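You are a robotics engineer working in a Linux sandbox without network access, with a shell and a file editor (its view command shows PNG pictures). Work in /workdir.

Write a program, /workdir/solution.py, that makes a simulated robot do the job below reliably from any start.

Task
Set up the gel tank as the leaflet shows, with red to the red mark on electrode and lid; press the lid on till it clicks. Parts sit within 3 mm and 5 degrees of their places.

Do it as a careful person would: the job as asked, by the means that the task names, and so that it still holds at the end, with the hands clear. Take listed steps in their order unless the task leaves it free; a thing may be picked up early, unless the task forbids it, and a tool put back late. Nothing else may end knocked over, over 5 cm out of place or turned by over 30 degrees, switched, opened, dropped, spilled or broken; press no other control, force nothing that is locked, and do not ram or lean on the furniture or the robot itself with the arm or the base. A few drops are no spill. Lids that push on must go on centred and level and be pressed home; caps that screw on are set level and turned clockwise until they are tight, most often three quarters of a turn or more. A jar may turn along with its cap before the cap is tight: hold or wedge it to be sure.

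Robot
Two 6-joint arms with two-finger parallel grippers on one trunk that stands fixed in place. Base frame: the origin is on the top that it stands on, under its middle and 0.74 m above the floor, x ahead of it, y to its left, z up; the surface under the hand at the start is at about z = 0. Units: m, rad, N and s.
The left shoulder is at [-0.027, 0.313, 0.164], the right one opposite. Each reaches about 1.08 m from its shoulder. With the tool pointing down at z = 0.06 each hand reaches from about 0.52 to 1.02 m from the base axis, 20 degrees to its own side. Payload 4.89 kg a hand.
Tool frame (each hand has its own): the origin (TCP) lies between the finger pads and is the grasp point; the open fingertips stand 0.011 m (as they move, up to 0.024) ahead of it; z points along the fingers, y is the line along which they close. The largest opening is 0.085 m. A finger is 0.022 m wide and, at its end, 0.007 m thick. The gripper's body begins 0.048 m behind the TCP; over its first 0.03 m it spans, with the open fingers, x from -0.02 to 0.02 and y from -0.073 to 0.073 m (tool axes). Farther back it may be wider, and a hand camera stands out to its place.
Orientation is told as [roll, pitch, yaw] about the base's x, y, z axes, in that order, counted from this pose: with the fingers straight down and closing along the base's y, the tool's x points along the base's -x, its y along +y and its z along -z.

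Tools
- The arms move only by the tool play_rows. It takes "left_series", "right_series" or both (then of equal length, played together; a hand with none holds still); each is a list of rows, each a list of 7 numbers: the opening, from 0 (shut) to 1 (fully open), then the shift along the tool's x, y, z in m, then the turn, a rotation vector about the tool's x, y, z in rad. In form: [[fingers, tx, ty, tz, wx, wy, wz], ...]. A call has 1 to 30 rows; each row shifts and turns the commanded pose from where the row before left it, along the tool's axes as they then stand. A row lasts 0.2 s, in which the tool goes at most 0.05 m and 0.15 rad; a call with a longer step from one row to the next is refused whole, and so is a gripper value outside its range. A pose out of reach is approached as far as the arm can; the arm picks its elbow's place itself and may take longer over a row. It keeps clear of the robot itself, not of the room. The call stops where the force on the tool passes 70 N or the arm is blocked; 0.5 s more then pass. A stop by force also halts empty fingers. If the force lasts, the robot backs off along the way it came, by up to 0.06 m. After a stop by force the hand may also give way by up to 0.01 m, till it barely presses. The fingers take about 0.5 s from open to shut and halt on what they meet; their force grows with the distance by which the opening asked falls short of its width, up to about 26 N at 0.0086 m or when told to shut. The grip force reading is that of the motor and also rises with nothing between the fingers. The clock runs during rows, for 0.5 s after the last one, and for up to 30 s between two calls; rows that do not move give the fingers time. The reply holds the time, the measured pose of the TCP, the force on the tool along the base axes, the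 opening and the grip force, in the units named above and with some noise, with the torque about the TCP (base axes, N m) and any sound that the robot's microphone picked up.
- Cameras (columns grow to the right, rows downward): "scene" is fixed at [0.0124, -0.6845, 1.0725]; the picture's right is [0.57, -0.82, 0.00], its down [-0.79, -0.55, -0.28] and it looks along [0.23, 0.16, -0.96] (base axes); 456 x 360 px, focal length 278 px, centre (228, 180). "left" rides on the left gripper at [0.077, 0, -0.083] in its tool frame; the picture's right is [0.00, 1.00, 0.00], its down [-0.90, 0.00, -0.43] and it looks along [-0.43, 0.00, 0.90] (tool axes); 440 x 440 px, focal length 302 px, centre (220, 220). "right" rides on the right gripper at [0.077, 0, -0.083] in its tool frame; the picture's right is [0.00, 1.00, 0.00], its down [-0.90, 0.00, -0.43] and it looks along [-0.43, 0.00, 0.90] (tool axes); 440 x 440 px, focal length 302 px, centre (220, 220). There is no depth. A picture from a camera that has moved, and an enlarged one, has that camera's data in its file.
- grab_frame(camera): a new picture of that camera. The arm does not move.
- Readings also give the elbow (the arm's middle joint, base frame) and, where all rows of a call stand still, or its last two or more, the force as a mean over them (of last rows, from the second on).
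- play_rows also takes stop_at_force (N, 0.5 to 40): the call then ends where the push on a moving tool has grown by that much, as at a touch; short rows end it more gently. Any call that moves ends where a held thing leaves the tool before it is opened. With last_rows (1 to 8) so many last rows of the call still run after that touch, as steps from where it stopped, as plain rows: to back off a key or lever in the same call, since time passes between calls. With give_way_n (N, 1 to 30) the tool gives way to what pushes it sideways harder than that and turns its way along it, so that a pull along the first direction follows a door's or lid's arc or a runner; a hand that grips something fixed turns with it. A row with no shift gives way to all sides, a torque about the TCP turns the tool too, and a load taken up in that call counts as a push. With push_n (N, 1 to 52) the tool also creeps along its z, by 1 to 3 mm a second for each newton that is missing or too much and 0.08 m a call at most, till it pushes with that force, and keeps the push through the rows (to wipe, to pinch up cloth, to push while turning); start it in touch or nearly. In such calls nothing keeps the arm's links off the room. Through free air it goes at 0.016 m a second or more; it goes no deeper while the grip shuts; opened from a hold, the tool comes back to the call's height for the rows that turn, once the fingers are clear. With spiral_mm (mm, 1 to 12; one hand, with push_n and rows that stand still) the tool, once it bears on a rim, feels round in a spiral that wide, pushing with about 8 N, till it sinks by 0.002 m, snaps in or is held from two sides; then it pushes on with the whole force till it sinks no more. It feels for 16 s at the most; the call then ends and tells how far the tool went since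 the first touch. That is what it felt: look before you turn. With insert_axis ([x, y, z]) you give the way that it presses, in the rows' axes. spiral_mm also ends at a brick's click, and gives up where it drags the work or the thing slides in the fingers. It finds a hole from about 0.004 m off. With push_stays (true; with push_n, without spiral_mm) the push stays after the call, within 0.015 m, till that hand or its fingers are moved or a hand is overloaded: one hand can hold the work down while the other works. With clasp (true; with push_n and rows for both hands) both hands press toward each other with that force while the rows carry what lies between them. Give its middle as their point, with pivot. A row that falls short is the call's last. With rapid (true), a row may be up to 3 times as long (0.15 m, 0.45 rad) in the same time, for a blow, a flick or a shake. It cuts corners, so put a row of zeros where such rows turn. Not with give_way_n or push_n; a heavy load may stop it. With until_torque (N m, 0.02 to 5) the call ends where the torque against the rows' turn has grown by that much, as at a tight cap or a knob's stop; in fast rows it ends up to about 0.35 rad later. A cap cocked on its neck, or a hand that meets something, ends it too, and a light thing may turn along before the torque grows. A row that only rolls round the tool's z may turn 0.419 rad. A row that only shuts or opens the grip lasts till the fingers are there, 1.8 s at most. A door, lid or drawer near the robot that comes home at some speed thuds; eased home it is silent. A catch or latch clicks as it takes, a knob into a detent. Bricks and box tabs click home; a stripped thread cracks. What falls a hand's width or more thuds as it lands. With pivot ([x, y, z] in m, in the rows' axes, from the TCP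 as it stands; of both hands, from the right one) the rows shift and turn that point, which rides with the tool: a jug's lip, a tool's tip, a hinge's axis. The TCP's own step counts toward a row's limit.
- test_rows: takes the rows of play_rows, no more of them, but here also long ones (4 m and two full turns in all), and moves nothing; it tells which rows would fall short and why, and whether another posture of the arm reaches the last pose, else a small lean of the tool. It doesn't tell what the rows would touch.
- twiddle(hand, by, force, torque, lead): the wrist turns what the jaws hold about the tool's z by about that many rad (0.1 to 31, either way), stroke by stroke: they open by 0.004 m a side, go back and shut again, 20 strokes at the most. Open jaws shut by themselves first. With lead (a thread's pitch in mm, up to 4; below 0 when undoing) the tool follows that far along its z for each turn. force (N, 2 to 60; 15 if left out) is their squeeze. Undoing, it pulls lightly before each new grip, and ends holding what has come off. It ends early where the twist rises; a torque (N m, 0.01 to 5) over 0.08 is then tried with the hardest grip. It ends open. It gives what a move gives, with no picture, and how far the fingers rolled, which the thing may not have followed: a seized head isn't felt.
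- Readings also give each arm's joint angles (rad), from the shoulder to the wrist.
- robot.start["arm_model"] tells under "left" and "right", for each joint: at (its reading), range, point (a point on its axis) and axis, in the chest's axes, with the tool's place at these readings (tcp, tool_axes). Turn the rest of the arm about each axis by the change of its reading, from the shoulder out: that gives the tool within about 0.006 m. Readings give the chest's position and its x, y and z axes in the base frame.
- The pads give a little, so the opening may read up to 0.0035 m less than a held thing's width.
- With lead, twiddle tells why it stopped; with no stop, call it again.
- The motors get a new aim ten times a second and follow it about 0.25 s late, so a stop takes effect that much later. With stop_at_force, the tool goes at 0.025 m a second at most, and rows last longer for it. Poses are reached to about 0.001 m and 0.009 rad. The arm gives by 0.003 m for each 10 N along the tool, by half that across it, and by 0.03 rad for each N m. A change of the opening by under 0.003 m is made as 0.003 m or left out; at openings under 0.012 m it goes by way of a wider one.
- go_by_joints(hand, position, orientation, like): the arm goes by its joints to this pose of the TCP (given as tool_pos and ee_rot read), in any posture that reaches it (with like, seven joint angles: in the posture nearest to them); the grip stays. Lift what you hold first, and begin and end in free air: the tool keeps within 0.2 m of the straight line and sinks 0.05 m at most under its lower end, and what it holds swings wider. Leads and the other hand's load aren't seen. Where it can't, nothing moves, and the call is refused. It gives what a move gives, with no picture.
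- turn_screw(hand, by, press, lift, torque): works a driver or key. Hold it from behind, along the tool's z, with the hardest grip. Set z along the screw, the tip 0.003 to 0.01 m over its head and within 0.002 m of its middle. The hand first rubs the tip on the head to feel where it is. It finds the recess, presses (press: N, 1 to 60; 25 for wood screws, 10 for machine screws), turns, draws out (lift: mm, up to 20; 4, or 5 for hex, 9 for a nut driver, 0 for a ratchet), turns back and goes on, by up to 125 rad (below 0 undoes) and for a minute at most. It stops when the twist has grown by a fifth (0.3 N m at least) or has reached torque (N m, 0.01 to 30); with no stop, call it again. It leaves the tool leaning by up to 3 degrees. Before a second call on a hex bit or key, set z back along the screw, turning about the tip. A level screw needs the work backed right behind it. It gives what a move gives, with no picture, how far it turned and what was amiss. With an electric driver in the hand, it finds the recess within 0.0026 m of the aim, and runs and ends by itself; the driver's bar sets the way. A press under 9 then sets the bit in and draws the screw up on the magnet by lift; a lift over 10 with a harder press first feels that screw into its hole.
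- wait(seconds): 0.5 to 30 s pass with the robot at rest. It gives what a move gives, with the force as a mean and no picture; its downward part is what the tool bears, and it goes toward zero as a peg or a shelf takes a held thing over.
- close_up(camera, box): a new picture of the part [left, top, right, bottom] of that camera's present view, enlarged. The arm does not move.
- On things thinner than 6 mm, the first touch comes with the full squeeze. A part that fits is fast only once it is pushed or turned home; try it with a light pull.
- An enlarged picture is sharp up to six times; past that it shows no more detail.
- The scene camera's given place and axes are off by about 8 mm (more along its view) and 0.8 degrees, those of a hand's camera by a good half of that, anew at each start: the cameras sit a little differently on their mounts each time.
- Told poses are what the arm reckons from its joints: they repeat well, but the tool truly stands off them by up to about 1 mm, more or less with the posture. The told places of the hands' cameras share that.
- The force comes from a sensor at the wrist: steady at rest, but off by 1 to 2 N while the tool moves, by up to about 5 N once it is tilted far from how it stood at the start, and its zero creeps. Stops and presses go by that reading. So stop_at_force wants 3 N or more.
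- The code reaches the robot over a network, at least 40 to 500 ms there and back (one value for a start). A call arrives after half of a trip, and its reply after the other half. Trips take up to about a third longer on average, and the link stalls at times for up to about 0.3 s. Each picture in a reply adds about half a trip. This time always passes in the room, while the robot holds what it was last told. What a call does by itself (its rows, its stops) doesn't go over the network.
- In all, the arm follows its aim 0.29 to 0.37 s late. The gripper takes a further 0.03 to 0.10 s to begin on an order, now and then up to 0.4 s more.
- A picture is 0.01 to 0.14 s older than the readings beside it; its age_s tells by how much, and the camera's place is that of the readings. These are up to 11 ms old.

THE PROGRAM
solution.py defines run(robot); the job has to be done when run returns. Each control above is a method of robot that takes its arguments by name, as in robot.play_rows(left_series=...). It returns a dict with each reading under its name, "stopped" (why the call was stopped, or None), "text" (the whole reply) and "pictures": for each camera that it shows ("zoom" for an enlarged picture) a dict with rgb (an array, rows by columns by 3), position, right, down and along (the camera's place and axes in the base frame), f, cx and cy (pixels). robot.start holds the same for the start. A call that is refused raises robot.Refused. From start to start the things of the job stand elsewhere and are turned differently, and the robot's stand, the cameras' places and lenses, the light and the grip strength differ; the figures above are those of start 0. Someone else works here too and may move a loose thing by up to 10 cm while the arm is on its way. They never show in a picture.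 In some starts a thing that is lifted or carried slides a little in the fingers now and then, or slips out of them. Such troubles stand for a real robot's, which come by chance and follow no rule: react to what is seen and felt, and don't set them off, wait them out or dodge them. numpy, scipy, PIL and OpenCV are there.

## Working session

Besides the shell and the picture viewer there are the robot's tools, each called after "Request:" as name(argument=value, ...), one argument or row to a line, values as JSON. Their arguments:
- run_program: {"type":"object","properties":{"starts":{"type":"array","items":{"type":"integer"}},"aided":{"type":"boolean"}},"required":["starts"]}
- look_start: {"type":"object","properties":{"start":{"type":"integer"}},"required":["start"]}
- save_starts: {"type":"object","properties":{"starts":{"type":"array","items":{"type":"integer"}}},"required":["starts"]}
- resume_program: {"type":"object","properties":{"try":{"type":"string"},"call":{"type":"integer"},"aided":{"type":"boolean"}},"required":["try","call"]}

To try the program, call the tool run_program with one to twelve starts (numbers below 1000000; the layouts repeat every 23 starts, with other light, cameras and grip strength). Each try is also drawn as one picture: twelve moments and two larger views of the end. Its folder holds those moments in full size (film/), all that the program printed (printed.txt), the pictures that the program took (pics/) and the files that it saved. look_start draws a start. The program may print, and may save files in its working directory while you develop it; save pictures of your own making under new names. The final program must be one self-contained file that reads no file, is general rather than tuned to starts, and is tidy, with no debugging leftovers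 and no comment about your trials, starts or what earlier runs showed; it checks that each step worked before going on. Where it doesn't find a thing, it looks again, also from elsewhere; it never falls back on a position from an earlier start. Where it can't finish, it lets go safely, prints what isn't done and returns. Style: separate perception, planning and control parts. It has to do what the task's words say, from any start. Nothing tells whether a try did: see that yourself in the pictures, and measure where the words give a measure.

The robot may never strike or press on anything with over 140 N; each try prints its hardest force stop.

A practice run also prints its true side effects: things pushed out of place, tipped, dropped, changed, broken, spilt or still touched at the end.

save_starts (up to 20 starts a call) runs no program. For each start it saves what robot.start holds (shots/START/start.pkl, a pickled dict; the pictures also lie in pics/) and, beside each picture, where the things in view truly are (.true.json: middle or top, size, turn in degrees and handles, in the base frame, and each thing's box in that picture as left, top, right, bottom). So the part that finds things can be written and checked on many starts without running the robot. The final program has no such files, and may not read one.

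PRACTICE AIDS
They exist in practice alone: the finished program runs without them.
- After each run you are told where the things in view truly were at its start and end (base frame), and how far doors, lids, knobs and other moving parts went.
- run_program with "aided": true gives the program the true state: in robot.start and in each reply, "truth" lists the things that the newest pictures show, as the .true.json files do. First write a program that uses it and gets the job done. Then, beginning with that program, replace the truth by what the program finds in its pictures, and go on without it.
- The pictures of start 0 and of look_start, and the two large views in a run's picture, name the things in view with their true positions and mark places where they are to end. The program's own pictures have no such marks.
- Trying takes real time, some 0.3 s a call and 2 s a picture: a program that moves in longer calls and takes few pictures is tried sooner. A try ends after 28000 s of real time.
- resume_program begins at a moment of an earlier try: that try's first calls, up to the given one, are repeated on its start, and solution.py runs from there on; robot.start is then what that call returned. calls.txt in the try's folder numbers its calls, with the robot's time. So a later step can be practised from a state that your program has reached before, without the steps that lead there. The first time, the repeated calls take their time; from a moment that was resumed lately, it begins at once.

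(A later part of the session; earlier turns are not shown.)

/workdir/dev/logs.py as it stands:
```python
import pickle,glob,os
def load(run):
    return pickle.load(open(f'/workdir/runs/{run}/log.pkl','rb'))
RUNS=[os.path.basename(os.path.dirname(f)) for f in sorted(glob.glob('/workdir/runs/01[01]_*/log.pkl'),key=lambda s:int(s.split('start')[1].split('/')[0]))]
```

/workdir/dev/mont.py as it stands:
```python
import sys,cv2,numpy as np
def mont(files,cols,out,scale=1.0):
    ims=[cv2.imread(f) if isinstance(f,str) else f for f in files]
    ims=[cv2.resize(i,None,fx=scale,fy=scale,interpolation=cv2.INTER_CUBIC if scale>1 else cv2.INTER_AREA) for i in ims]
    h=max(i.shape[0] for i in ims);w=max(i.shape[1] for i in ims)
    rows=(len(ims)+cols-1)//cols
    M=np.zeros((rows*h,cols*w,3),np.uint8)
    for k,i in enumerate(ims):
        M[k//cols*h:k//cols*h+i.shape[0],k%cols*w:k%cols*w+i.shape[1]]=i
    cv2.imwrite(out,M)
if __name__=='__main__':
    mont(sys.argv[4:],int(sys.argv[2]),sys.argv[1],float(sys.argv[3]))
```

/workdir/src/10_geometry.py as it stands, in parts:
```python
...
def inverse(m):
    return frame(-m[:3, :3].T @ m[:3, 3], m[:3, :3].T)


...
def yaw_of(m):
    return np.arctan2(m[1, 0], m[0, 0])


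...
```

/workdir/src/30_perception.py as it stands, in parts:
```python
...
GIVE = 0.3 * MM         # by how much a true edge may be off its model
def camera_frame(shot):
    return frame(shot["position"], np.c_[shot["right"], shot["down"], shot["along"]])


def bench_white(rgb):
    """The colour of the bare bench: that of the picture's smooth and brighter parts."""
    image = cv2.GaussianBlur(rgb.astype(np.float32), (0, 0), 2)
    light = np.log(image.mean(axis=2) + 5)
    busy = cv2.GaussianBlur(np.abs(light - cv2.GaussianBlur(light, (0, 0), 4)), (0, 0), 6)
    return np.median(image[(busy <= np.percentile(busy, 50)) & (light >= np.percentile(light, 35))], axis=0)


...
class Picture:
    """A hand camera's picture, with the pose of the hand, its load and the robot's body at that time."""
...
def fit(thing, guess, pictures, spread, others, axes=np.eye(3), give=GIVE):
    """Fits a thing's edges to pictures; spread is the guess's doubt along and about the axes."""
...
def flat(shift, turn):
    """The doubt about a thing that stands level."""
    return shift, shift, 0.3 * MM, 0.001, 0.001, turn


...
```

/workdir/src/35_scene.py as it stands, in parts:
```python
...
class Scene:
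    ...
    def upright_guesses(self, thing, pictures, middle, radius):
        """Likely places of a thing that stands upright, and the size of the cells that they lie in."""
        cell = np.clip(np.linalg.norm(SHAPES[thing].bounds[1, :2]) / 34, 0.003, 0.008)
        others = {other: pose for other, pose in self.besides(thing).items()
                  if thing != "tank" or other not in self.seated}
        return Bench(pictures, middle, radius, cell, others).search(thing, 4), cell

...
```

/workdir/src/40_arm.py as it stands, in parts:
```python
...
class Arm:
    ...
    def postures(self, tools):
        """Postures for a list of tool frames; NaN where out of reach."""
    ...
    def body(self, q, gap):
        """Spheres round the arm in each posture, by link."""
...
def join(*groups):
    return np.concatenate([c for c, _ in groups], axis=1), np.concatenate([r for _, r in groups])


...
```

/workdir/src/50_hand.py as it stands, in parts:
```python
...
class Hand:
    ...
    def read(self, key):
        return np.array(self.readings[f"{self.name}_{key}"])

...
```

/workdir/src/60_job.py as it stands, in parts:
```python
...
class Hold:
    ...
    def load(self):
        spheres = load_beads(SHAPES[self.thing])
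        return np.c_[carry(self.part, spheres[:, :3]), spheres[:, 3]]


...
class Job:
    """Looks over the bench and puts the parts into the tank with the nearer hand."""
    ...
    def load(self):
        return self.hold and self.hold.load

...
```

```bash
cd /workdir && sed -n 128,225p src/45_planner.py; cat src/50_hand.py
```

```text
        the load are not held off the bench and the job's small things, and the upper
        arm may, as a last resort, come right up to the leaflet's stand. Till that
        stand has been found, the arm keeps out of all the space that it might take up.
        """
        q = np.atleast_2d(q)
        result = np.full(len(q), -1.0)
        valid = self.arm.slack(q) > 0.04
        if not valid.any():
            return result
        body = self.arm.body(q[valid], gap)
        end = body["hand"]
        if load is not None:
            end = join(end, (np.broadcast_to(load[0], (len(q),) + load[0].shape[1:])[valid], load[1]))
        outer = join(end, body["wrist"], body["fore"])
        moving = join(outer, body["upper"])
        bulky = outer[1] > (0.025 if close else 0.0)
        exposed = outer[0][:, bulky], outer[1][bulky]
        gaps = [gap_between(join(end, body["wrist"]), join(body["foot"], body["shoulder"])),
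                gap_between(end, body["upper"]), gap_between((end[0][:, 4:], end[1][4:]), body["fore"]),
                gap_between(moving, MAST), gap_between(moving, self.idle_body()) - 0.015, gap_to_bench(exposed)]
        exposed = join(exposed, body["shoulder"], body["upper"])
        gaps += [gap_to_boxes(exposed, pose, [SHAPES[thing].bounds])
                 for thing, pose in self.places.items() if thing != "leaflet"]
        if "leaflet" in self.places:
            leaflet = self.places["leaflet"]
            inner = np.minimum(gap_to_leaflet(body["shoulder"], leaflet),
                               gap_to_leaflet(body["upper"], leaflet) - LINK_ROOM)
            gaps += [gap_to_leaflet(end, leaflet),
                     gap_to_leaflet(join(body["wrist"], body["fore"]), leaflet) - LINK_ROOM,
                     np.maximum(inner, 0.008 + 0.2 * inner) if close else inner]
        else:
            gaps += [gap_to_bench(outer) - UNSEEN_HEIGHT + ROOMY, q[valid, 0] + UNSEEN_SWING]
        result[valid] = np.min(gaps, axis=0)
        return result

    def can_swing(self, angles):
        """To which of these angles the first joint can turn without the shoulder passing close over a thing."""
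        now, rooms = self.hand.posture[0], np.ones(len(self.swings))
        for thing, pose in self.places.items():
            if thing != "leaflet":
                rooms = np.minimum(rooms, gap_to_boxes(self.shoulders, pose, [SHAPES[thing].bounds]))
        barriers = self.swings[rooms < min(TIGHT, np.interp(now, self.swings, rooms) - 0.003)]
        return ~((barriers - now) * (barriers - angles[:, None]) < 0).any(axis=1)

    def room(self, tools, gap, load=None, close=False):
        """Free space round the arm at each tool frame; -1 where it can't get to."""
        q = self.arm.postures(tools)
        return np.where(self.can_swing(q[:, 0]), self.clearance(q, gap, load, close), -1.0)

    def path(self, goal, load=None):
        """Tool frames that lead to the goal clear of everything, or None.

        The load is given as spheres in the tool's frame.
        """
        arm, gap, start = self.arm, self.hand.opening, self.hand.posture
        end = arm.postures(goal)[0]
        if not np.isfinite(end).all():
            return None
        riding = hand_beads(gap) if load is None else np.vstack([hand_beads(gap), load])

        def room(q):
            return self.clearance(q, gap, None if load is None else placed(load, arm.tools(q)))

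        def sweep(stops):
            return np.vstack([np.linspace(a, b, int(np.abs(b - a).max() / 0.035) + 2)[1:]
                              for a, b in zip(stops[:-1], stops[1:])])

        def cost(stops):
            q = sweep(stops)
            tools = arm.tools(q)
            spots = np.vstack([self.hand.aim[:3, 3], tools[:, :3, 3]])
            strides = np.linalg.norm(np.diff(spots, axis=0), axis=1)
            due = np.minimum(ends[0] + 0.2 * np.linalg.norm(spots[1:] - spots[0], axis=1),
                             ends[1] + 0.2 * np.linalg.norm(spots[1:] - spots[-1], axis=1))
            free = room(q)
            if (free < np.minimum(due - 0.003, TIGHT)).any():
                return np.inf
            short = max(np.max(np.minimum(due, ROOMY) - free) - 0.003, 0)
            low = np.maximum(TRAVEL_HEIGHT - gap_to_bench(placed(riding, tools)), 0) @ strides
            return 60 * short + 80 * low + 0.004 * len(q) + strides.sum()

        def lifted(q, height):
            """The posture with the hand raised, and nearer to the shoulder if need be."""
            tool = raised(arm.tools(q)[0], height)
            inward = unit((arm.shoulder - tool[:3, 3]) * (1, 1, 0))
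            options = arm.postures([frame(inward * d) @ tool for d in np.arange(0, 0.3, 0.02)])
            return options[np.argmax(arm.slack(options) > 0.05)]

        def routes():
            yield [start, end]
            for height in (0.04, 0.1, 0.2, 0.32):
                for a, b in ((height, 0), (0, height), (height, height)):
                    yield [start, lifted(start, a), lifted(end, b), end]
            for _ in range(250):
                a, b = (lifted(q, self.random.choice((0, 0.03, 0.08, 0.15, 0.25))) for q in (start, end))
                via = a + (b - a) * self.random.uniform(0.1, 0.9)
                yield [start, a, via + self.random.normal(0, (0.3, 0.3, 0.4, 0.3, 0.1, 0.4)), b, end]



# ---------------------------------------------------------------------------
# Control
# ---------------------------------------------------------------------------

class Hand:
    """Drives one arm, and keeps track of the pose that it was last told."""

    def __init__(self, robot, name):
        self.robot, self.name, self.readings = robot, name, robot.start
        self.arm = Arm(name, robot.start)
        self.aim, self.opening, self.sounds = self.pose, self.gap, ""
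        shot = robot.start["pictures"][name]
        self.camera = inverse(self.pose) @ camera_frame(shot)
        self.lens = shot["f"], np.array([shot["cx"], shot["cy"]])
        self.field = shot["cx"] / shot["f"]

    def read(self, key):
        return np.array(self.readings[f"{self.name}_{key}"])

    @property
    def pose(self):
        return frame(self.read("tool_pos"), Rotation.from_euler("xyz", self.read("ee_rot")).as_matrix() @ DOWN)

    @property
    def posture(self):
        return np.delete(self.read("joint angles"), 2)

    @property
    def gap(self):
        return float(self.read("finger_gap"))

    @property
    def force(self):
        return self.read("ft_force")

    def take_in(self, reply):
        """Keeps a reply's readings; returns why its call ended early, or None."""
        self.readings = reply
        self.sounds += str(reply.get("heard") or "")
        return reply["stopped"] or ("out of reach" if "out of reach" in reply["text"] else None)

    def play(self, tools, **options):
        """Goes through the tool frames, one a row; returns why it stopped short, or None."""
        for first in range(0, len(tools), 30):
            batch = [self.aim] + list(tools[first:first + 30])
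            steps = [inverse(a) @ b for a, b in zip(batch[:-1], batch[1:])]
            rows = [[min(self.opening / FULL_OPENING, 1.0), *step[:3, 3].tolist(),
                     *turn_vector(step[:3, :3]).tolist()] for step in steps]
            stopped = self.take_in(self.robot.play_rows(**{self.name + "_series": rows}, **options))
            self.follow_up(batch, stopped)
            if stopped:
                return stopped
        return None

    def follow_up(self, batch, stopped):
        """Works out where the aim now lies, from the rows and the measured pose."""
        pose, aim = self.pose, batch[-1]
        if stopped:
            line = [m for a, b in zip(batch[:-1], batch[1:]) for m in [a] + between(a, b, 0.0003, 0.004)]
            aim = min(line, key=lambda m: np.dot(apart(m, pose), (1.0, 0.1)))
        distance, angle = apart(aim, pose)
        pressing = np.linalg.norm(self.force) > 6.0
        self.aim = pose if not pressing and (distance > 0.003 or angle > 0.025) else aim

    def line(self, goal, step=0.02, **options):
        return self.play(between(self.aim, goal, step, 0.1), **options)

    def follow(self, tools):
        frames = [self.aim]
        for tool in tools:
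            frames += between(frames[-1], tool, 0.048, 0.145)
        return self.play(frames[1:] + frames[-1:])

    def true_up(self):
        """Takes out what the hand, in free air, stands off its aim."""
        goal, self.aim = self.aim, self.pose
        distance, angle = apart(goal, self.aim)
        return self.line(goal) if distance > 0.0003 or angle > 0.004 else None

    def set_opening(self, opening):
        self.opening = opening
        return self.play([self.aim] * 2)

    def wait(self, seconds=0.5):
        return self.take_in(self.robot.wait(seconds=seconds))

    def shoot(self, points=None):
        """A picture from the hand's camera; with points, an enlarged one of where they lie."""
        focal, centre = self.lens
        if points is not None:
            local = carry(inverse(self.pose @ self.camera), points)
            pixels = (centre + focal * local[:, :2] / np.maximum(local[:, 2:], 0.02)).clip(0, 2 * centre)
            half = max(np.ptp(pixels, axis=0).max() / 2 + 25, 75)
            if half < 0.85 * centre.min():
                middle = ((pixels.min(axis=0) + pixels.max(axis=0)) / 2).clip(half, 2 * centre - half)
                box = np.r_[middle - half, middle + half].round().astype(int).tolist()
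                return self.robot.close_up(camera=self.name, box=box)["pictures"]["zoom"]
        return self.robot.grab_frame(camera=self.name)["pictures"][self.name]
```

```bash
cd /workdir && sed -n 118,128p src/45_planner.py >/dev/null; sed -n 108,130p src/45_planner.py; ls dev; ls shots | wc -l; ls shots | head -80 | tr '\n' ' '
```

```text
    return frame(target - distance * camera[:3, 2] - camera[:3, 3], axes)


class Planner:
    """Plans for the working hand among the things whose places are known."""

    def __init__(self, hand, idle, places):
        self.hand, self.idle, self.arm, self.places = hand, idle, hand.arm, places
        self.barred = []        # tool frames that turned out not to work
        self.random = np.random.default_rng(0)
        self.swings = np.arange(self.arm.low[0], self.arm.high[0], 0.04)
        self.shoulders = self.arm.body(np.outer(self.swings, np.eye(6)[0]), 0.0)["shoulder"]

    def idle_body(self):
        return join(*self.idle.arm.body(self.idle.posture, self.idle.gap).values())

    def clearance(self, q, gap, load=None, close=False):
        """Free space round the arm in each posture; -1 where the joints can't take it.

        The load is given as spheres in the base frame. With close, the fingers and
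        the load are not held off the bench and the job's small things, and the upper
        arm may, as a last resort, come right up to the leaflet's stand. Till that
        stand has been found, the arm keeps out of all the space that it might take up.
aided1.py
base0.py
brief.sh
build.sh
cal_010_start1.pkl
cal_010_start6.pkl
cal_011_start0.pkl
cal_011_start10.pkl
cal_011_start11.pkl
cal_011_start12.pkl
cal_011_start13.pkl
cal_011_start2.pkl
cal_011_start3.pkl
cal_011_start4.pkl
cal_011_start5.pkl
cal_011_start7.pkl
cal_011_start8.pkl
cal_011_start9.pkl
e.py
e1.py
e2.py
e3.py
e4.py
env.py
feas.py
held.pkl
held2.pkl
lay.py
leaf.py
leaf2.py
lids.pkl
logs.py
m.png
m1.png
m1.py
m2.png
m2.py
m3.png
m3.py
m4.png
m4.py
mast.py
meas.py
mont.py
mos.py
ortho.py
p1.py
p2.py
p3.py
p4.py
p5.py
p6.py
p7.py
p8.py
p9.py
q.pkl
q2.pkl
q3.pkl
show.py
showlog.py
sub.py
t1.py
t10.py
t11.py
t12.py
t13.py
t14.py
t15.py
t16.py
t17.py
t18.py
t19.py
t2.py
t20.py
t21.py
t22.py
t23.py
t24.py
t25.py
t26.py
t27.py
t28.py
t29.py
t3.py
t30.py
t31.py
t32.py
t33.py
t34.py
t35.py
t36.py
t37.py
t38.py
t39.py
t4.py
t40.py
t41.py
t42.py
t5.py
t6.py
t7.py
t8.py
t9.py
wrap.py
50
0 1 10 11 12 13 14 15 16 17 18 19 2 20 21 22 23 24 25 26 27 28 29 3 30 31 32 33 34 35 36 37 38 39 4 40 41 42 43 44 45 48 5 52 53 6 61 7 8 9 
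```

Request:
save_starts(
  starts=[1008],
)

```text
shots/1008: start.pkl, pics/000_scene.true.json, pics/000_right.true.json, pics/000_left.true.json
```

```bash
cd /workdir && export OMP_NUM_THREADS=1 OPENBLAS_NUM_THREADS=1 && python3 - <<'E'
import json
for c in ('scene','left','right'):
    T=json.load(open(f'shots/1008/pics/000_{c}.true.json'))
    print(c,[(t.get('name'),t.get('middle') or t.get('centre') or t) for t in (T if isinstance(T,list) else T.get('things',T))][:12])
E
cat > dev/t43.py <<'E'
UPTO=60;exec(open('/workdir/dev/env.py').read())
import json
run=sys.argv[1];st=pickle.load(open(f'/workdir/shots/{run.split("start")[1]}/start.pkl','rb'))
class R: start=st
job=Job(R);print('focus',job.focus, job.hand.name)
h=job.hand;P=[]
for f in sorted(glob.glob(f'/workdir/runs/{run}/pics/*_{h.name}.json'))[1:]:
    s=json.load(open(f));s['rgb']=cv2.imread(f[:-4]+'png')[...,::-1].copy()
    tool=camera_frame(s)@inverse(h.camera);q=h.arm.postures(tool)[0];links=h.arm.body(q,.085)
    c,r=join(links['foot'],links['shoulder'],links['upper'])
    P.append(Picture(s,job.scene.eye,tool,.085,(c[0],r)))
for n in range(1,len(P)+1):
    job.scene.eye.whites.append(bench_white(P[n-1].rgb))
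    print(n,'white',job.scene.eye.whites[-1],'cam',P[n-1].told[:3,3])
    if n<3: continue
    g,cell=job.scene.upright_guesses('leaflet',P[:n],job.focus,.5)
    for sc,pose in g[:2]:
        s=fit('leaflet',pose,P[:n],flat(1.3*cell,.04),{},give=GIVE+.17*.01)
        print('    %.1f'%sc,pose[:2,3]*1e3,'%.0f'%np.degrees(yaw_of(pose)),'fit %.2f/%d'%(s.support,s.count),s.pose[:2,3]*1e3,'%.0f'%np.degrees(yaw_of(s.pose)))
pickle.dump([(p.rgb,p.told) for p in P],open('/workdir/dev/p1008.pkl','wb'))
E
python3 dev/t43.py 023_start1008
```

```text
scene [('gel tank', [0.591, 0.222, 0.024]), ('gel carrier', [0.435, 0.112, 0.018]), ('black electrode plate', [0.238, 0.153, 0.038]), ('red electrode plate', [0.268, 0.183, 0.038]), ('casting gate', [0.298, 0.213, 0.025]), ('casting gate', [0.327, 0.242, 0.025]), ('green well comb', [0.786, 0.546, 0.028]), ('yellow well comb', [0.727, 0.486, 0.028]), ('purple well comb', [0.757, 0.516, 0.028]), ('safety lid', [0.643, 0.607, 0.032]), ('gel tank leaflet', [0.359, 0.592, 0.133])]
left [('gel tank', [0.591, 0.222, 0.024]), ('gel carrier', [0.435, 0.112, 0.018]), ('black electrode plate', [0.238, 0.153, 0.038]), ('red electrode plate', [0.268, 0.183, 0.038]), ('casting gate', [0.298, 0.213, 0.025]), ('casting gate', [0.327, 0.242, 0.025]), ('green well comb', [0.786, 0.546, 0.028]), ('yellow well comb', [0.727, 0.486, 0.028]), ('purple well comb', [0.757, 0.516, 0.028]), ('safety lid', [0.643, 0.607, 0.032]), ('gel tank leaflet', [0.359, 0.592, 0.133])]
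right [('gel tank', [0.591, 0.222, 0.024]), ('gel carrier', [0.435, 0.112, 0.018]), ('black electrode plate', [0.238, 0.153, 0.038]), ('red electrode plate', [0.268, 0.183, 0.038]), ('casting gate', [0.298, 0.213, 0.025]), ('casting gate', [0.327, 0.242, 0.025]), ('green well comb', [0.786, 0.546, 0.028]), ('yellow well comb', [0.727, 0.486, 0.028]), ('purple well comb', [0.757, 0.516, 0.028]), ('safety lid', [0.643, 0.607, 0.032]), ('gel tank leaflet', [0.359, 0.592, 0.133])]
focus [0.56 0.01 0.  ] left
1 white [163.96 166.89 160.35] cam [0.53 0.02 0.54]
2 white [174.04 177.07 170.15] cam [0.65 0.25 0.54]
3 white [145.3  148.45 142.99] cam [ 0.42 -0.23  0.54]
    9.0 [328.93 354.86] -116 fit 0.12/17 [327.81 356.66] -117
    8.8 [145.4  171.34] -158 fit 0.18/37 [149.1  175.82] -158
4 white [167.34 170.5  164.2 ] cam [0.32 0.13 0.53]
    8.0 [376.51 348.07] -134 fit 0.22/78 [383.44 337.62] -134
    7.9 [  97.82 -209.32] -83 fit 0.07/25 [  99.44 -209.41] -83
5 white [176.16 179.42 172.37] cam [0.79 0.27 0.54]
    8.8 [376.51 348.07] -134 fit 0.22/78 [383.44 337.62] -134
    7.9 [  97.82 -209.32] -83 fit 0.07/25 [  99.44 -209.41] -83
6 white [146.35 149.3  144.  ] cam [ 0.66 -0.02  0.54]
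    8.8 [376.51 348.07] -134 fit 0.22/78 [383.44 337.62] -134
    7.9 [  97.82 -209.32] -83 fit 0.07/25 [  99.44 -209.41] -83
7 white [182.13 185.22 177.19] cam [0.51 0.32 0.54]
    9.0 [519.26 497.61] -178 fit 0.05/79 [520.97 505.2 ] -179
    8.9 [356.12 341.27] -118 fit 0.10/125 [359.71 347.6 ] -116
8 white [170.56 174.11 167.79] cam [ 0.22 -0.03  0.54]
    9.3 [159.   123.75] -134 fit 0.16/104 [145.54 132.83] -134
    9.0 [519.26 497.61] -178 fit 0.05/79 [520.97 505.2 ] -179
9 white [164.16 167.55 161.68] cam [ 0.32 -0.14  0.54]
    10.6 [179.39 103.36] -129 fit 0.11/164 [180.75 112.2 ] -130
    9.0 [519.26 497.61] -178 fit 0.05/79 [520.97 505.2 ] -179
10 white [179.14 181.87 171.49] cam [0.36 0.47 0.53]
    10.8 [179.39 103.36] -129 fit 0.16/216 [182.21 113.17] -130
    8.5 [240.56  69.37] 59 fit 0.14/343 [229.25  69.08] 58
11 white [188.98 192.46 184.96] cam [0.72 0.64 0.53]
    10.8 [179.39 103.36] -129 fit 0.16/216 [182.21 113.17] -130
    8.5 [240.56  69.37] 59 fit 0.14/343 [229.25  69.08] 58
12 white [171.5  175.29 168.94] cam [-0.19  0.24  0.54]
    10.8 [179.39 103.36] -129 fit 0.15/247 [181.79 112.71] -130
    8.5 [240.56  69.37] 59 fit 0.14/343 [229.25  69.08] 58
13 white [158.17 161.23 155.14] cam [ 0.67 -0.    0.54]
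    10.8 [179.39 103.36] -129 fit 0.15/247 [181.79 112.71] -130
    8.5 [240.56  69.37] 59 fit 0.14/343 [229.25  69.08] 58
14 white [151.08 154.2  148.35] cam [0.12 0.09 0.54]
    10.2 [179.39 103.36] -129 fit 0.13/313 [182.34 112.18] -130
    8.7 [240.56  69.37] 59 fit 0.13/375 [229.36  69.18] 58
15 white [169.47 173.05 166.8 ] cam [ 0.45 -0.16  0.53]
    10.2 [179.39 103.36] -129 fit 0.13/313 [182.34 112.18] -130
    8.7 [240.56  69.37] 59 fit 0.13/426 [229.63  69.16] 58
16 white [167.84 170.79 163.82] cam [0.75 0.34 0.52]
    10.2 [179.39 103.36] -129 fit 0.13/313 [182.34 112.18] -130
    8.7 [240.56  69.37] 59 fit 0.13/426 [229.63  69.16] 58
17 white [170.42 172.96 166.06] cam [0.33 0.29 0.54]
    11.0 [179.39 103.36] -129 fit 0.14/389 [174.55 104.  ] -130
    10.4 [417.3 518. ] 40 fit 0.70/205 [424.44 525.  ] 45
```

Request:
save_starts(
  starts=[2000,2001,2002,2003,2004,2005,2006,2007,2008,2009,2010,2011,2012,2013,2014,2015,2016,2017,2018,2019],
)

```text
shots/2000: start.pkl, pics/000_scene.true.json, pics/000_right.true.json, pics/000_left.true.json
shots/2001: start.pkl, pics/000_scene.true.json, pics/000_right.true.json, pics/000_left.true.json
shots/2002: start.pkl, pics/000_scene.true.json, pics/000_right.true.json, pics/000_left.true.json
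shots/2003: start.pkl, pics/000_scene.true.json, pics/000_right.true.json, pics/000_left.true.json
shots/2004: start.pkl, pics/000_scene.true.json, pics/000_right.true.json, pics/000_left.true.json
shots/2005: start.pkl, pics/000_scene.true.json, pics/000_right.true.json, pics/000_left.true.json
shots/2006: start.pkl, pics/000_scene.true.json, pics/000_right.true.json, pics/000_left.true.json
shots/2007: start.pkl, pics/000_scene.true.json, pics/000_right.true.json, pics/000_left.true.json
shots/2008: start.pkl, pics/000_scene.true.json, pics/000_right.true.json, pics/000_left.true.json
shots/2009: start.pkl, pics/000_scene.true.json, pics/000_right.true.json, pics/000_left.true.json
shots/2010: start.pkl, pics/000_scene.true.json, pics/000_right.true.json, pics/000_left.true.json
shots/2011: start.pkl, pics/000_scene.true.json, pics/000_right.true.json, pics/000_left.true.json
shots/2012: start.pkl, pics/000_scene.true.json, pics/000_right.true.json, pics/000_left.true.json
shots/2013: start.pkl, pics/000_scene.true.json, pics/000_right.true.json, pics/000_left.true.json
shots/2014: start.pkl, pics/000_scene.true.json, pics/000_right.true.json, pics/000_left.true.json
shots/2015: start.pkl, pics/000_scene.true.json, pics/000_right.true.json, pics/000_left.true.json
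shots/2016: start.pkl, pics/000_scene.true.json, pics/000_right.true.json, pics/000_left.true.json
shots/2017: start.pkl, pics/000_scene.true.json, pics/000_right.true.json, pics/000_left.true.json
shots/2018: start.pkl, pics/000_scene.true.json, pics/000_right.true.json, pics/000_left.true.json
shots/2019: start.pkl, pics/000_scene.true.json, pics/000_right.true.json, pics/000_left.true.json
```

Request:
save_starts(
  starts=[2020,2021,2022,2023,2024,2025,2026,2027,2028,2029,2030,2031,2032,2033,2034,2035,2036,2037,2038,2039],
)

```text
shots/2020: start.pkl, pics/000_scene.true.json, pics/000_right.true.json, pics/000_left.true.json
shots/2021: start.pkl, pics/000_scene.true.json, pics/000_right.true.json, pics/000_left.true.json
shots/2022: start.pkl, pics/000_scene.true.json, pics/000_right.true.json, pics/000_left.true.json
shots/2023: start.pkl, pics/000_scene.true.json, pics/000_right.true.json, pics/000_left.true.json
shots/2024: start.pkl, pics/000_scene.true.json, pics/000_right.true.json, pics/000_left.true.json
shots/2025: start.pkl, pics/000_scene.true.json, pics/000_right.true.json, pics/000_left.true.json
shots/2026: start.pkl, pics/000_scene.true.json, pics/000_right.true.json, pics/000_left.true.json
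shots/2027: start.pkl, pics/000_scene.true.json, pics/000_right.true.json, pics/000_left.true.json
shots/2028: start.pkl, pics/000_scene.true.json, pics/000_right.true.json, pics/000_left.true.json
shots/2029: start.pkl, pics/000_scene.true.json, pics/000_right.true.json, pics/000_left.true.json
shots/2030: start.pkl, pics/000_scene.true.json, pics/000_right.true.json, pics/000_left.true.json
shots/2031: start.pkl, pics/000_scene.true.json, pics/000_right.true.json, pics/000_left.true.json
shots/2032: start.pkl, pics/000_scene.true.json, pics/000_right.true.json, pics/000_left.true.json
shots/2033: start.pkl, pics/000_scene.true.json, pics/000_right.true.json, pics/000_left.true.json
shots/2034: start.pkl, pics/000_scene.true.json, pics/000_right.true.json, pics/000_left.true.json
shots/2035: start.pkl, pics/000_scene.true.json, pics/000_right.true.json, pics/000_left.true.json
shots/2036: start.pkl, pics/000_scene.true.json, pics/000_right.true.json, pics/000_left.true.json
shots/2037: start.pkl, pics/000_scene.true.json, pics/000_right.true.json, pics/000_left.true.json
shots/2038: start.pkl, pics/000_scene.true.json, pics/000_right.true.json, pics/000_left.true.json
shots/2039: start.pkl, pics/000_scene.true.json, pics/000_right.true.json, pics/000_left.true.json
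```

Request:
save_starts(
  starts=[2040,2041,2042,2043,2044,2045,2046,2047,2048,2049,2050,2051,2052,2053,2054,2055,2056,2057,2058,2059],
)

```text
shots/2040: start.pkl, pics/000_scene.true.json, pics/000_right.true.json, pics/000_left.true.json
shots/2041: start.pkl, pics/000_scene.true.json, pics/000_right.true.json, pics/000_left.true.json
shots/2042: start.pkl, pics/000_scene.true.json, pics/000_right.true.json, pics/000_left.true.json
shots/2043: start.pkl, pics/000_scene.true.json, pics/000_right.true.json, pics/000_left.true.json
shots/2044: start.pkl, pics/000_scene.true.json, pics/000_right.true.json, pics/000_left.true.json
shots/2045: start.pkl, pics/000_scene.true.json, pics/000_right.true.json, pics/000_left.true.json
shots/2046: start.pkl, pics/000_scene.true.json, pics/000_right.true.json, pics/000_left.true.json
shots/2047: start.pkl, pics/000_scene.true.json, pics/000_right.true.json, pics/000_left.true.json
shots/2048: start.pkl, pics/000_scene.true.json, pics/000_right.true.json, pics/000_left.true.json
shots/2049: start.pkl, pics/000_scene.true.json, pics/000_right.true.json, pics/000_left.true.json
shots/2050: start.pkl, pics/000_scene.true.json, pics/000_right.true.json, pics/000_left.true.json
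shots/2051: start.pkl, pics/000_scene.true.json, pics/000_right.true.json, pics/000_left.true.json
shots/2052: start.pkl, pics/000_scene.true.json, pics/000_right.true.json, pics/000_left.true.json
shots/2053: start.pkl, pics/000_scene.true.json, pics/000_right.true.json, pics/000_left.true.json
shots/2054: start.pkl, pics/000_scene.true.json, pics/000_right.true.json, pics/000_left.true.json
shots/2055: start.pkl, pics/000_scene.true.json, pics/000_right.true.json, pics/000_left.true.json
shots/2056: start.pkl, pics/000_scene.true.json, pics/000_right.true.json, pics/000_left.true.json
shots/2057: start.pkl, pics/000_scene.true.json, pics/000_right.true.json, pics/000_left.true.json
shots/2058: start.pkl, pics/000_scene.true.json, pics/000_right.true.json, pics/000_left.true.json
shots/2059: start.pkl, pics/000_scene.true.json, pics/000_right.true.json, pics/000_left.true.json
```

```bash
cd /workdir && cat > dev/t44.py <<'E'
import json,glob,numpy as np
np.set_printoptions(precision=2,suppress=True,linewidth=200)
rows=[]
for d in glob.glob('/workdir/shots/*'):
    n=int(d.split('/')[-1]);s=json.load(open(d+'/pics/000_scene.json'))
    T={}
    for c in('scene','left','right'):
        t=json.load(open(d+f'/pics/000_{c}.true.json'))
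        for x in (t if isinstance(t,list) else t['things']): T[x['name']]=np.array(x.get('middle') or x.get('centre'))
    p,a=np.array(s['position']),np.array(s['along']);f=p-a*p[2]/a[2]
    rows.append((n%23,n,p,f,T.get('gel tank'),T.get('gel tank leaflet')))
for r in sorted(rows,key=lambda r:r[:2]):
    print(r[0],r[1],'cam',r[2],'focus',r[3][:2],'tank',None if r[4] is None else r[4][:2],'leaf',None if r[5] is None else r[5][:2], '' if r[5] is None else '%.2f'%np.abs(r[5]-r[3])[:2].max())
E
python3 dev/t44.py
```

```text
0 0 cam [ 0.01 -0.68  1.07] focus [ 0.27 -0.51] tank [ 0.15 -0.64] leaf [ 0.54 -0.49] 0.26
0 23 cam [-0.43 -1.31  1.5 ] focus [ 0.36 -0.46] tank [ 0.15 -0.64] leaf [ 0.53 -0.49] 0.17
0 2001 cam [-0.03 -0.7   1.07] focus [ 0.26 -0.51] tank [ 0.15 -0.64] leaf [ 0.53 -0.49] 0.27
0 2024 cam [-0.04 -1.05  0.89] focus [ 0.34 -0.48] tank [ 0.15 -0.64] leaf [ 0.53 -0.49] 0.19
0 2047 cam [-0.15 -1.06  0.81] focus [ 0.37 -0.46] tank [ 0.15 -0.64] leaf [ 0.53 -0.49] 0.16
1 1 cam [0.89 0.13 1.17] focus [0.5  0.36] tank [0.63 0.28] leaf [0.36 0.51] 0.15
1 24 cam [0.84 0.17 1.11] focus [0.51 0.34] tank [0.63 0.28] leaf [0.36 0.51] 0.17
1 2002 cam [0.87 0.22 1.11] focus [0.56 0.34] tank [0.63 0.28] leaf [0.36 0.51] 0.20
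1 2025 cam [0.83 0.11 1.18] focus [0.56 0.31] tank [0.63 0.28] leaf [0.36 0.51] 0.20
1 2048 cam [0.98 0.16 1.15] focus [0.5  0.24] tank [0.63 0.28] leaf [0.36 0.51] 0.27
2 2 cam [-0.16  0.14  0.8 ] focus [ 0.54 -0.5 ] tank [ 0.24 -0.57] leaf None 
2 25 cam [-0.22  0.14  1.22] focus [ 0.39 -0.59] tank [ 0.24 -0.57] leaf None 
2 48 cam [-0.07  0.02  0.99] focus [ 0.22 -0.53] tank [ 0.24 -0.57] leaf None 
2 2003 cam [-0.1  -1.18  0.7 ] focus [ 0.38 -0.43] tank [ 0.24 -0.57] leaf [ 0.57 -0.46] 0.19
2 2026 cam [-0.22 -1.44  0.93] focus [ 0.37 -0.43] tank [ 0.24 -0.57] leaf [ 0.57 -0.46] 0.20
2 2049 cam [-0.9   1.05  1.29] focus [ 0.38 -0.76] tank [ 0.24 -0.57] leaf None 
3 3 cam [0.72 0.01 1.02] focus [0.61 0.38] tank [0.61 0.26] leaf [0.36 0.55] 0.25
3 26 cam [0.82 0.09 1.09] focus [0.57 0.32] tank [0.61 0.26] leaf [0.36 0.55] 0.23
3 2004 cam [0.96 0.17 1.07] focus [0.55 0.15] tank [0.61 0.26] leaf [0.36 0.55] 0.40
3 2027 cam [0.88 0.25 1.1 ] focus [0.56 0.3 ] tank [0.61 0.26] leaf [0.36 0.55] 0.25
3 2050 cam [0.75 0.06 1.12] focus [0.55 0.37] tank [0.61 0.26] leaf [0.36 0.55] 0.18
4 4 cam [ 0.8  -0.05  1.11] focus [0.54 0.41] tank [0.62 0.27] leaf [0.41 0.64] 0.23
4 27 cam [0.74 0.08 1.14] focus [0.55 0.39] tank [0.62 0.27] leaf [0.41 0.64] 0.25
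4 2005 cam [0.8  0.22 1.14] focus [0.59 0.32] tank [0.62 0.27] leaf [0.41 0.64] 0.32
4 2028 cam [0.79 0.21 1.08] focus [0.59 0.31] tank [0.62 0.27] leaf [0.41 0.64] 0.33
4 2051 cam [1.32 0.47 0.65] focus [0.37 0.33] tank [0.62 0.27] leaf [0.41 0.64] 0.30
5 5 cam [1.01 0.22 1.26] focus [0.61 0.31] tank [0.8  0.37] leaf [0.51 0.67] 0.37
5 28 cam [ 0.76 -0.01  1.25] focus [0.72 0.53] tank [0.8  0.37] leaf [0.51 0.67] 0.22
5 2006 cam [1.   0.05 1.6 ] focus [0.6  0.34] tank [0.8  0.37] leaf [0.51 0.67] 0.33
5 2029 cam [0.87 0.13 1.27] focus [0.58 0.33] tank [0.8  0.37] leaf [0.51 0.67] 0.34
5 2052 cam [1.02 0.2  1.25] focus [0.62 0.31] tank [0.8  0.37] leaf [0.51 0.67] 0.37
6 6 cam [-0.41  0.38  1.52] focus [ 0.37 -0.65] tank [ 0.28 -0.5 ] leaf None 
6 29 cam [-0.27 -0.41  1.43] focus [ 0.34 -0.47] tank [ 0.28 -0.5 ] leaf None 
6 52 cam [-0.19 -0.38  1.47] focus [ 0.34 -0.48] tank [ 0.28 -0.5 ] leaf None 
6 2007 cam [ 0.06 -1.33  0.71] focus [ 0.35 -0.48] tank [ 0.28 -0.5 ] leaf None 
6 2030 cam [-0.36  0.42  0.93] focus [ 0.34 -0.57] tank [ 0.28 -0.5 ] leaf None 
6 2053 cam [-0.23 -0.22  1.43] focus [ 0.41 -0.53] tank [ 0.28 -0.5 ] leaf [ 0.56 -0.44] 0.15
7 7 cam [-0.1  -1.22  0.83] focus [ 0.4  -0.51] tank [ 0.28 -0.58] leaf None 
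7 30 cam [-0.11 -1.29  0.74] focus [ 0.42 -0.5 ] tank [ 0.28 -0.58] leaf None 
7 53 cam [ 0.04 -1.37  0.69] focus [ 0.36 -0.52] tank [ 0.28 -0.58] leaf None 
7 2008 cam [-0.06 -1.67  0.85] focus [ 0.39 -0.49] tank [ 0.28 -0.58] leaf None 
7 2031 cam [-0.12  0.22  0.8 ] focus [ 0.37 -0.5 ] tank [ 0.28 -0.58] leaf None 
7 2054 cam [-0.49  0.29  1.54] focus [ 0.24 -0.47] tank [ 0.28 -0.58] leaf None 
8 8 cam [0.9  0.1  1.13] focus [0.52 0.33] tank [0.61 0.32] leaf [0.37 0.64] 0.31
8 31 cam [0.91 0.13 1.13] focus [0.54 0.32] tank [0.61 0.32] leaf [0.37 0.64] 0.32
8 2009 cam [0.74 0.08 1.15] focus [0.53 0.36] tank [0.61 0.32] leaf [0.37 0.64] 0.27
8 2032 cam [ 0.61 -0.04  1.13] focus [0.57 0.37] tank [0.61 0.32] leaf [0.37 0.64] 0.26
8 2055 cam [0.79 0.21 1.16] focus [0.58 0.18] tank [0.61 0.32] leaf [0.37 0.64] 0.45
9 9 cam [0.9  0.32 1.1 ] focus [0.55 0.38] tank [0.49 0.31] leaf [0.34 0.57] 0.21
9 32 cam [ 0.5  -0.14  1.18] focus [0.56 0.38] tank [0.49 0.31] leaf [0.34 0.57] 0.22
9 2010 cam [ 0.76 -0.1   1.19] focus [0.49 0.42] tank [0.49 0.31] leaf [0.34 0.57] 0.15
9 2033 cam [1.09 0.51 0.98] focus [0.46 0.41] tank [0.49 0.31] leaf [0.34 0.57] 0.16
9 2056 cam [ 0.73 -0.04  1.21] focus [0.49 0.42] tank [0.49 0.31] leaf [0.34 0.57] 0.16
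10 10 cam [ 0.   -1.33  0.67] focus [ 0.49 -0.38] tank [ 0.3 -0.6] leaf [ 0.59 -0.49] 0.11
10 33 cam [-0.27  0.4   1.02] focus [ 0.33 -0.51] tank [ 0.3 -0.6] leaf None 
10 2011 cam [-0.1   0.35  1.21] focus [ 0.32 -0.49] tank [ 0.3 -0.6] leaf None 
10 2034 cam [-0.27  0.31  1.11] focus [ 0.29 -0.52] tank [ 0.3 -0.6] leaf None 
10 2057 cam [0.02 0.13 0.96] focus [ 0.42 -0.4 ] tank [ 0.3 -0.6] leaf [ 0.59 -0.49] 0.16
11 11 cam [-0.17 -1.18  1.21] focus [ 0.28 -0.47] tank [ 0.11 -0.66] leaf [ 0.5  -0.56] 0.22
11 34 cam [-0.2  -1.08  0.79] focus [ 0.32 -0.48] tank [ 0.11 -0.66] leaf [ 0.5  -0.56] 0.18
11 2012 cam [-0.52 -1.44  1.39] focus [ 0.35 -0.43] tank [ 0.11 -0.66] leaf [ 0.5  -0.56] 0.15
11 2035 cam [-0.1  -1.01  0.93] focus [ 0.27 -0.51] tank [ 0.11 -0.66] leaf [ 0.5  -0.56] 0.23
11 2058 cam [-0.08 -1.1   0.85] focus [ 0.25 -0.44] tank [ 0.11 -0.66] leaf [ 0.5  -0.56] 0.25
12 12 cam [ 0.61 -0.01  1.11] focus [0.45 0.25] tank [0.45 0.2 ] leaf [0.36 0.55] 0.30
12 35 cam [ 0.39 -0.12  1.05] focus [0.58 0.18] tank [0.45 0.2 ] leaf [0.36 0.55] 0.37
12 2013 cam [0.72 0.04 1.1 ] focus [0.44 0.25] tank [0.45 0.2 ] leaf [0.36 0.55] 0.30
12 2036 cam [0.73 0.1  1.05] focus [0.48 0.3 ] tank [0.45 0.2 ] leaf [0.36 0.55] 0.26
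12 2059 cam [0.81 0.2  1.04] focus [0.46 0.28] tank [0.45 0.2 ] leaf [0.36 0.55] 0.28
13 13 cam [ 0.   -1.29  0.66] focus [ 0.34 -0.39] tank [ 0.25 -0.55] leaf [ 0.58 -0.6 ] 0.25
13 36 cam [ 0.03 -1.26  0.64] focus [ 0.35 -0.33] tank [ 0.25 -0.55] leaf [ 0.58 -0.6 ] 0.27
13 2014 cam [-0.    0.18  0.79] focus [ 0.43 -0.51] tank [ 0.25 -0.55] leaf [ 0.58 -0.6 ] 0.16
13 2037 cam [-0.67 -1.34  1.31] focus [ 0.49 -0.38] tank [ 0.25 -0.55] leaf [ 0.58 -0.6 ] 0.22
14 14 cam [0.68 0.03 1.3 ] focus [0.46 0.28] tank [0.5  0.29] leaf [0.35 0.58] 0.30
14 37 cam [0.92 0.06 1.09] focus [0.43 0.2 ] tank [0.5  0.29] leaf [0.35 0.58] 0.38
14 2015 cam [0.53 0.03 1.06] focus [0.5  0.26] tank [0.5  0.29] leaf [0.35 0.58] 0.32
14 2038 cam [0.74 0.21 1.05] focus [0.49 0.26] tank [0.5  0.29] leaf [0.35 0.58] 0.32
15 15 cam [-0.03 -1.42  0.52] focus [ 0.53 -0.32] tank [ 0.3  -0.54] leaf None 
15 38 cam [-0.05 -1.27  0.78] focus [ 0.41 -0.54] tank [ 0.3  -0.54] leaf None 
15 61 cam [-0.01 -1.41  0.56] focus [ 0.5  -0.35] tank [ 0.3  -0.54] leaf None 
15 2016 cam [ 0.   -1.47  0.38] focus [ 0.58 -0.13] tank [ 0.3  -0.54] leaf None 
15 2039 cam [-0.22 -1.33  0.53] focus [ 0.57 -0.37] tank [ 0.3  -0.54] leaf None 
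16 16 cam [0.71 0.13 1.14] focus [0.54 0.31] tank [0.52 0.19] leaf [0.31 0.59] 0.28
16 39 cam [0.84 0.27 0.98] focus [0.54 0.28] tank [0.52 0.19] leaf [0.31 0.59] 0.31
16 2017 cam [0.79 0.23 1.13] focus [0.55 0.28] tank [0.52 0.19] leaf [0.31 0.59] 0.31
16 2040 cam [0.85 0.14 1.11] focus [0.51 0.31] tank [0.52 0.19] leaf [0.31 0.59] 0.28
17 17 cam [ 0.81 -0.01  1.12] focus [0.53 0.41] tank [0.62 0.33] leaf [0.38 0.59] 0.18
17 40 cam [0.78 0.02 1.14] focus [0.54 0.41] tank [0.62 0.33] leaf [0.38 0.59] 0.19
17 2018 cam [0.84 0.23 1.15] focus [0.58 0.33] tank [0.62 0.33] leaf [0.38 0.59] 0.26
17 2041 cam [0.94 0.38 1.12] focus [0.55 0.35] tank [0.62 0.33] leaf [0.38 0.59] 0.25
18 18 cam [0.89 0.17 1.14] focus [0.64 0.34] tank [0.82 0.37] leaf [0.46 0.69] 0.35
18 41 cam [0.69 0.08 1.11] focus [0.71 0.47] tank [0.82 0.37] leaf [0.46 0.69] 0.26
18 2019 cam [0.73 0.13 1.14] focus [0.71 0.47] tank [0.82 0.37] leaf [0.46 0.69] 0.26
18 2042 cam [0.95 0.33 1.21] focus [0.71 0.26] tank [0.82 0.37] leaf [0.46 0.69] 0.43
19 19 cam [1.28 0.47 0.77] focus [0.4 0.3] tank [0.59 0.22] leaf [0.36 0.59] 0.29
19 42 cam [0.71 0.13 1.15] focus [0.57 0.3 ] tank [0.59 0.22] leaf [0.36 0.59] 0.30
19 1008 cam [0.89 0.05 1.27] focus [0.56 0.01] tank [0.59 0.22] leaf [0.36 0.59] 0.58
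19 2020 cam [ 0.54 -0.12  1.09] focus [0.58 0.35] tank [0.59 0.22] leaf [0.36 0.59] 0.24
19 2043 cam [1.7  0.68 0.85] focus [0.39 0.16] tank [0.59 0.22] leaf [0.36 0.59] 0.44
20 20 cam [1.04 0.35 1.19] focus [0.74 0.27] tank [0.7  0.26] leaf [0.53 0.71] 0.44
20 43 cam [0.95 0.34 1.1 ] focus [0.72 0.4 ] tank [0.7  0.26] leaf [0.53 0.71] 0.32
20 2021 cam [1.17 0.32 1.4 ] focus [0.68 0.38] tank [0.7  0.26] leaf [0.53 0.71] 0.33
20 2044 cam [1.01 0.25 1.08] focus [0.67 0.36] tank [0.7  0.26] leaf [0.53 0.71] 0.36
21 21 cam [0.82 0.06 1.13] focus [0.47 0.42] tank [0.51 0.26] leaf [0.35 0.58] 0.16
21 44 cam [ 0.8  -0.04  1.09] focus [0.52 0.41] tank [0.51 0.26] leaf [0.35 0.58] 0.17
21 2022 cam [1.01 0.25 1.06] focus [0.55 0.15] tank [0.51 0.26] leaf [0.35 0.58] 0.43
21 2045 cam [0.89 0.25 1.12] focus [0.55 0.29] tank [0.51 0.26] leaf [0.35 0.58] 0.28
22 22 cam [0.95 0.13 1.15] focus [0.52 0.24] tank [0.55 0.33] leaf [0.39 0.53] 0.29
22 45 cam [0.84 0.17 1.2 ] focus [0.51 0.39] tank [0.55 0.33] leaf [0.39 0.53] 0.15
22 2000 cam [0.89 0.12 1.04] focus [0.53 0.34] tank [0.55 0.33] leaf [0.39 0.53] 0.19
22 2023 cam [1.06 0.35 1.12] focus [0.54 0.21] tank [0.55 0.33] leaf [0.39 0.53] 0.33
22 2046 cam [ 0.73 -0.15  1.47] focus [0.55 0.4 ] tank [0.55 0.33] leaf [0.39 0.53] 0.17
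```

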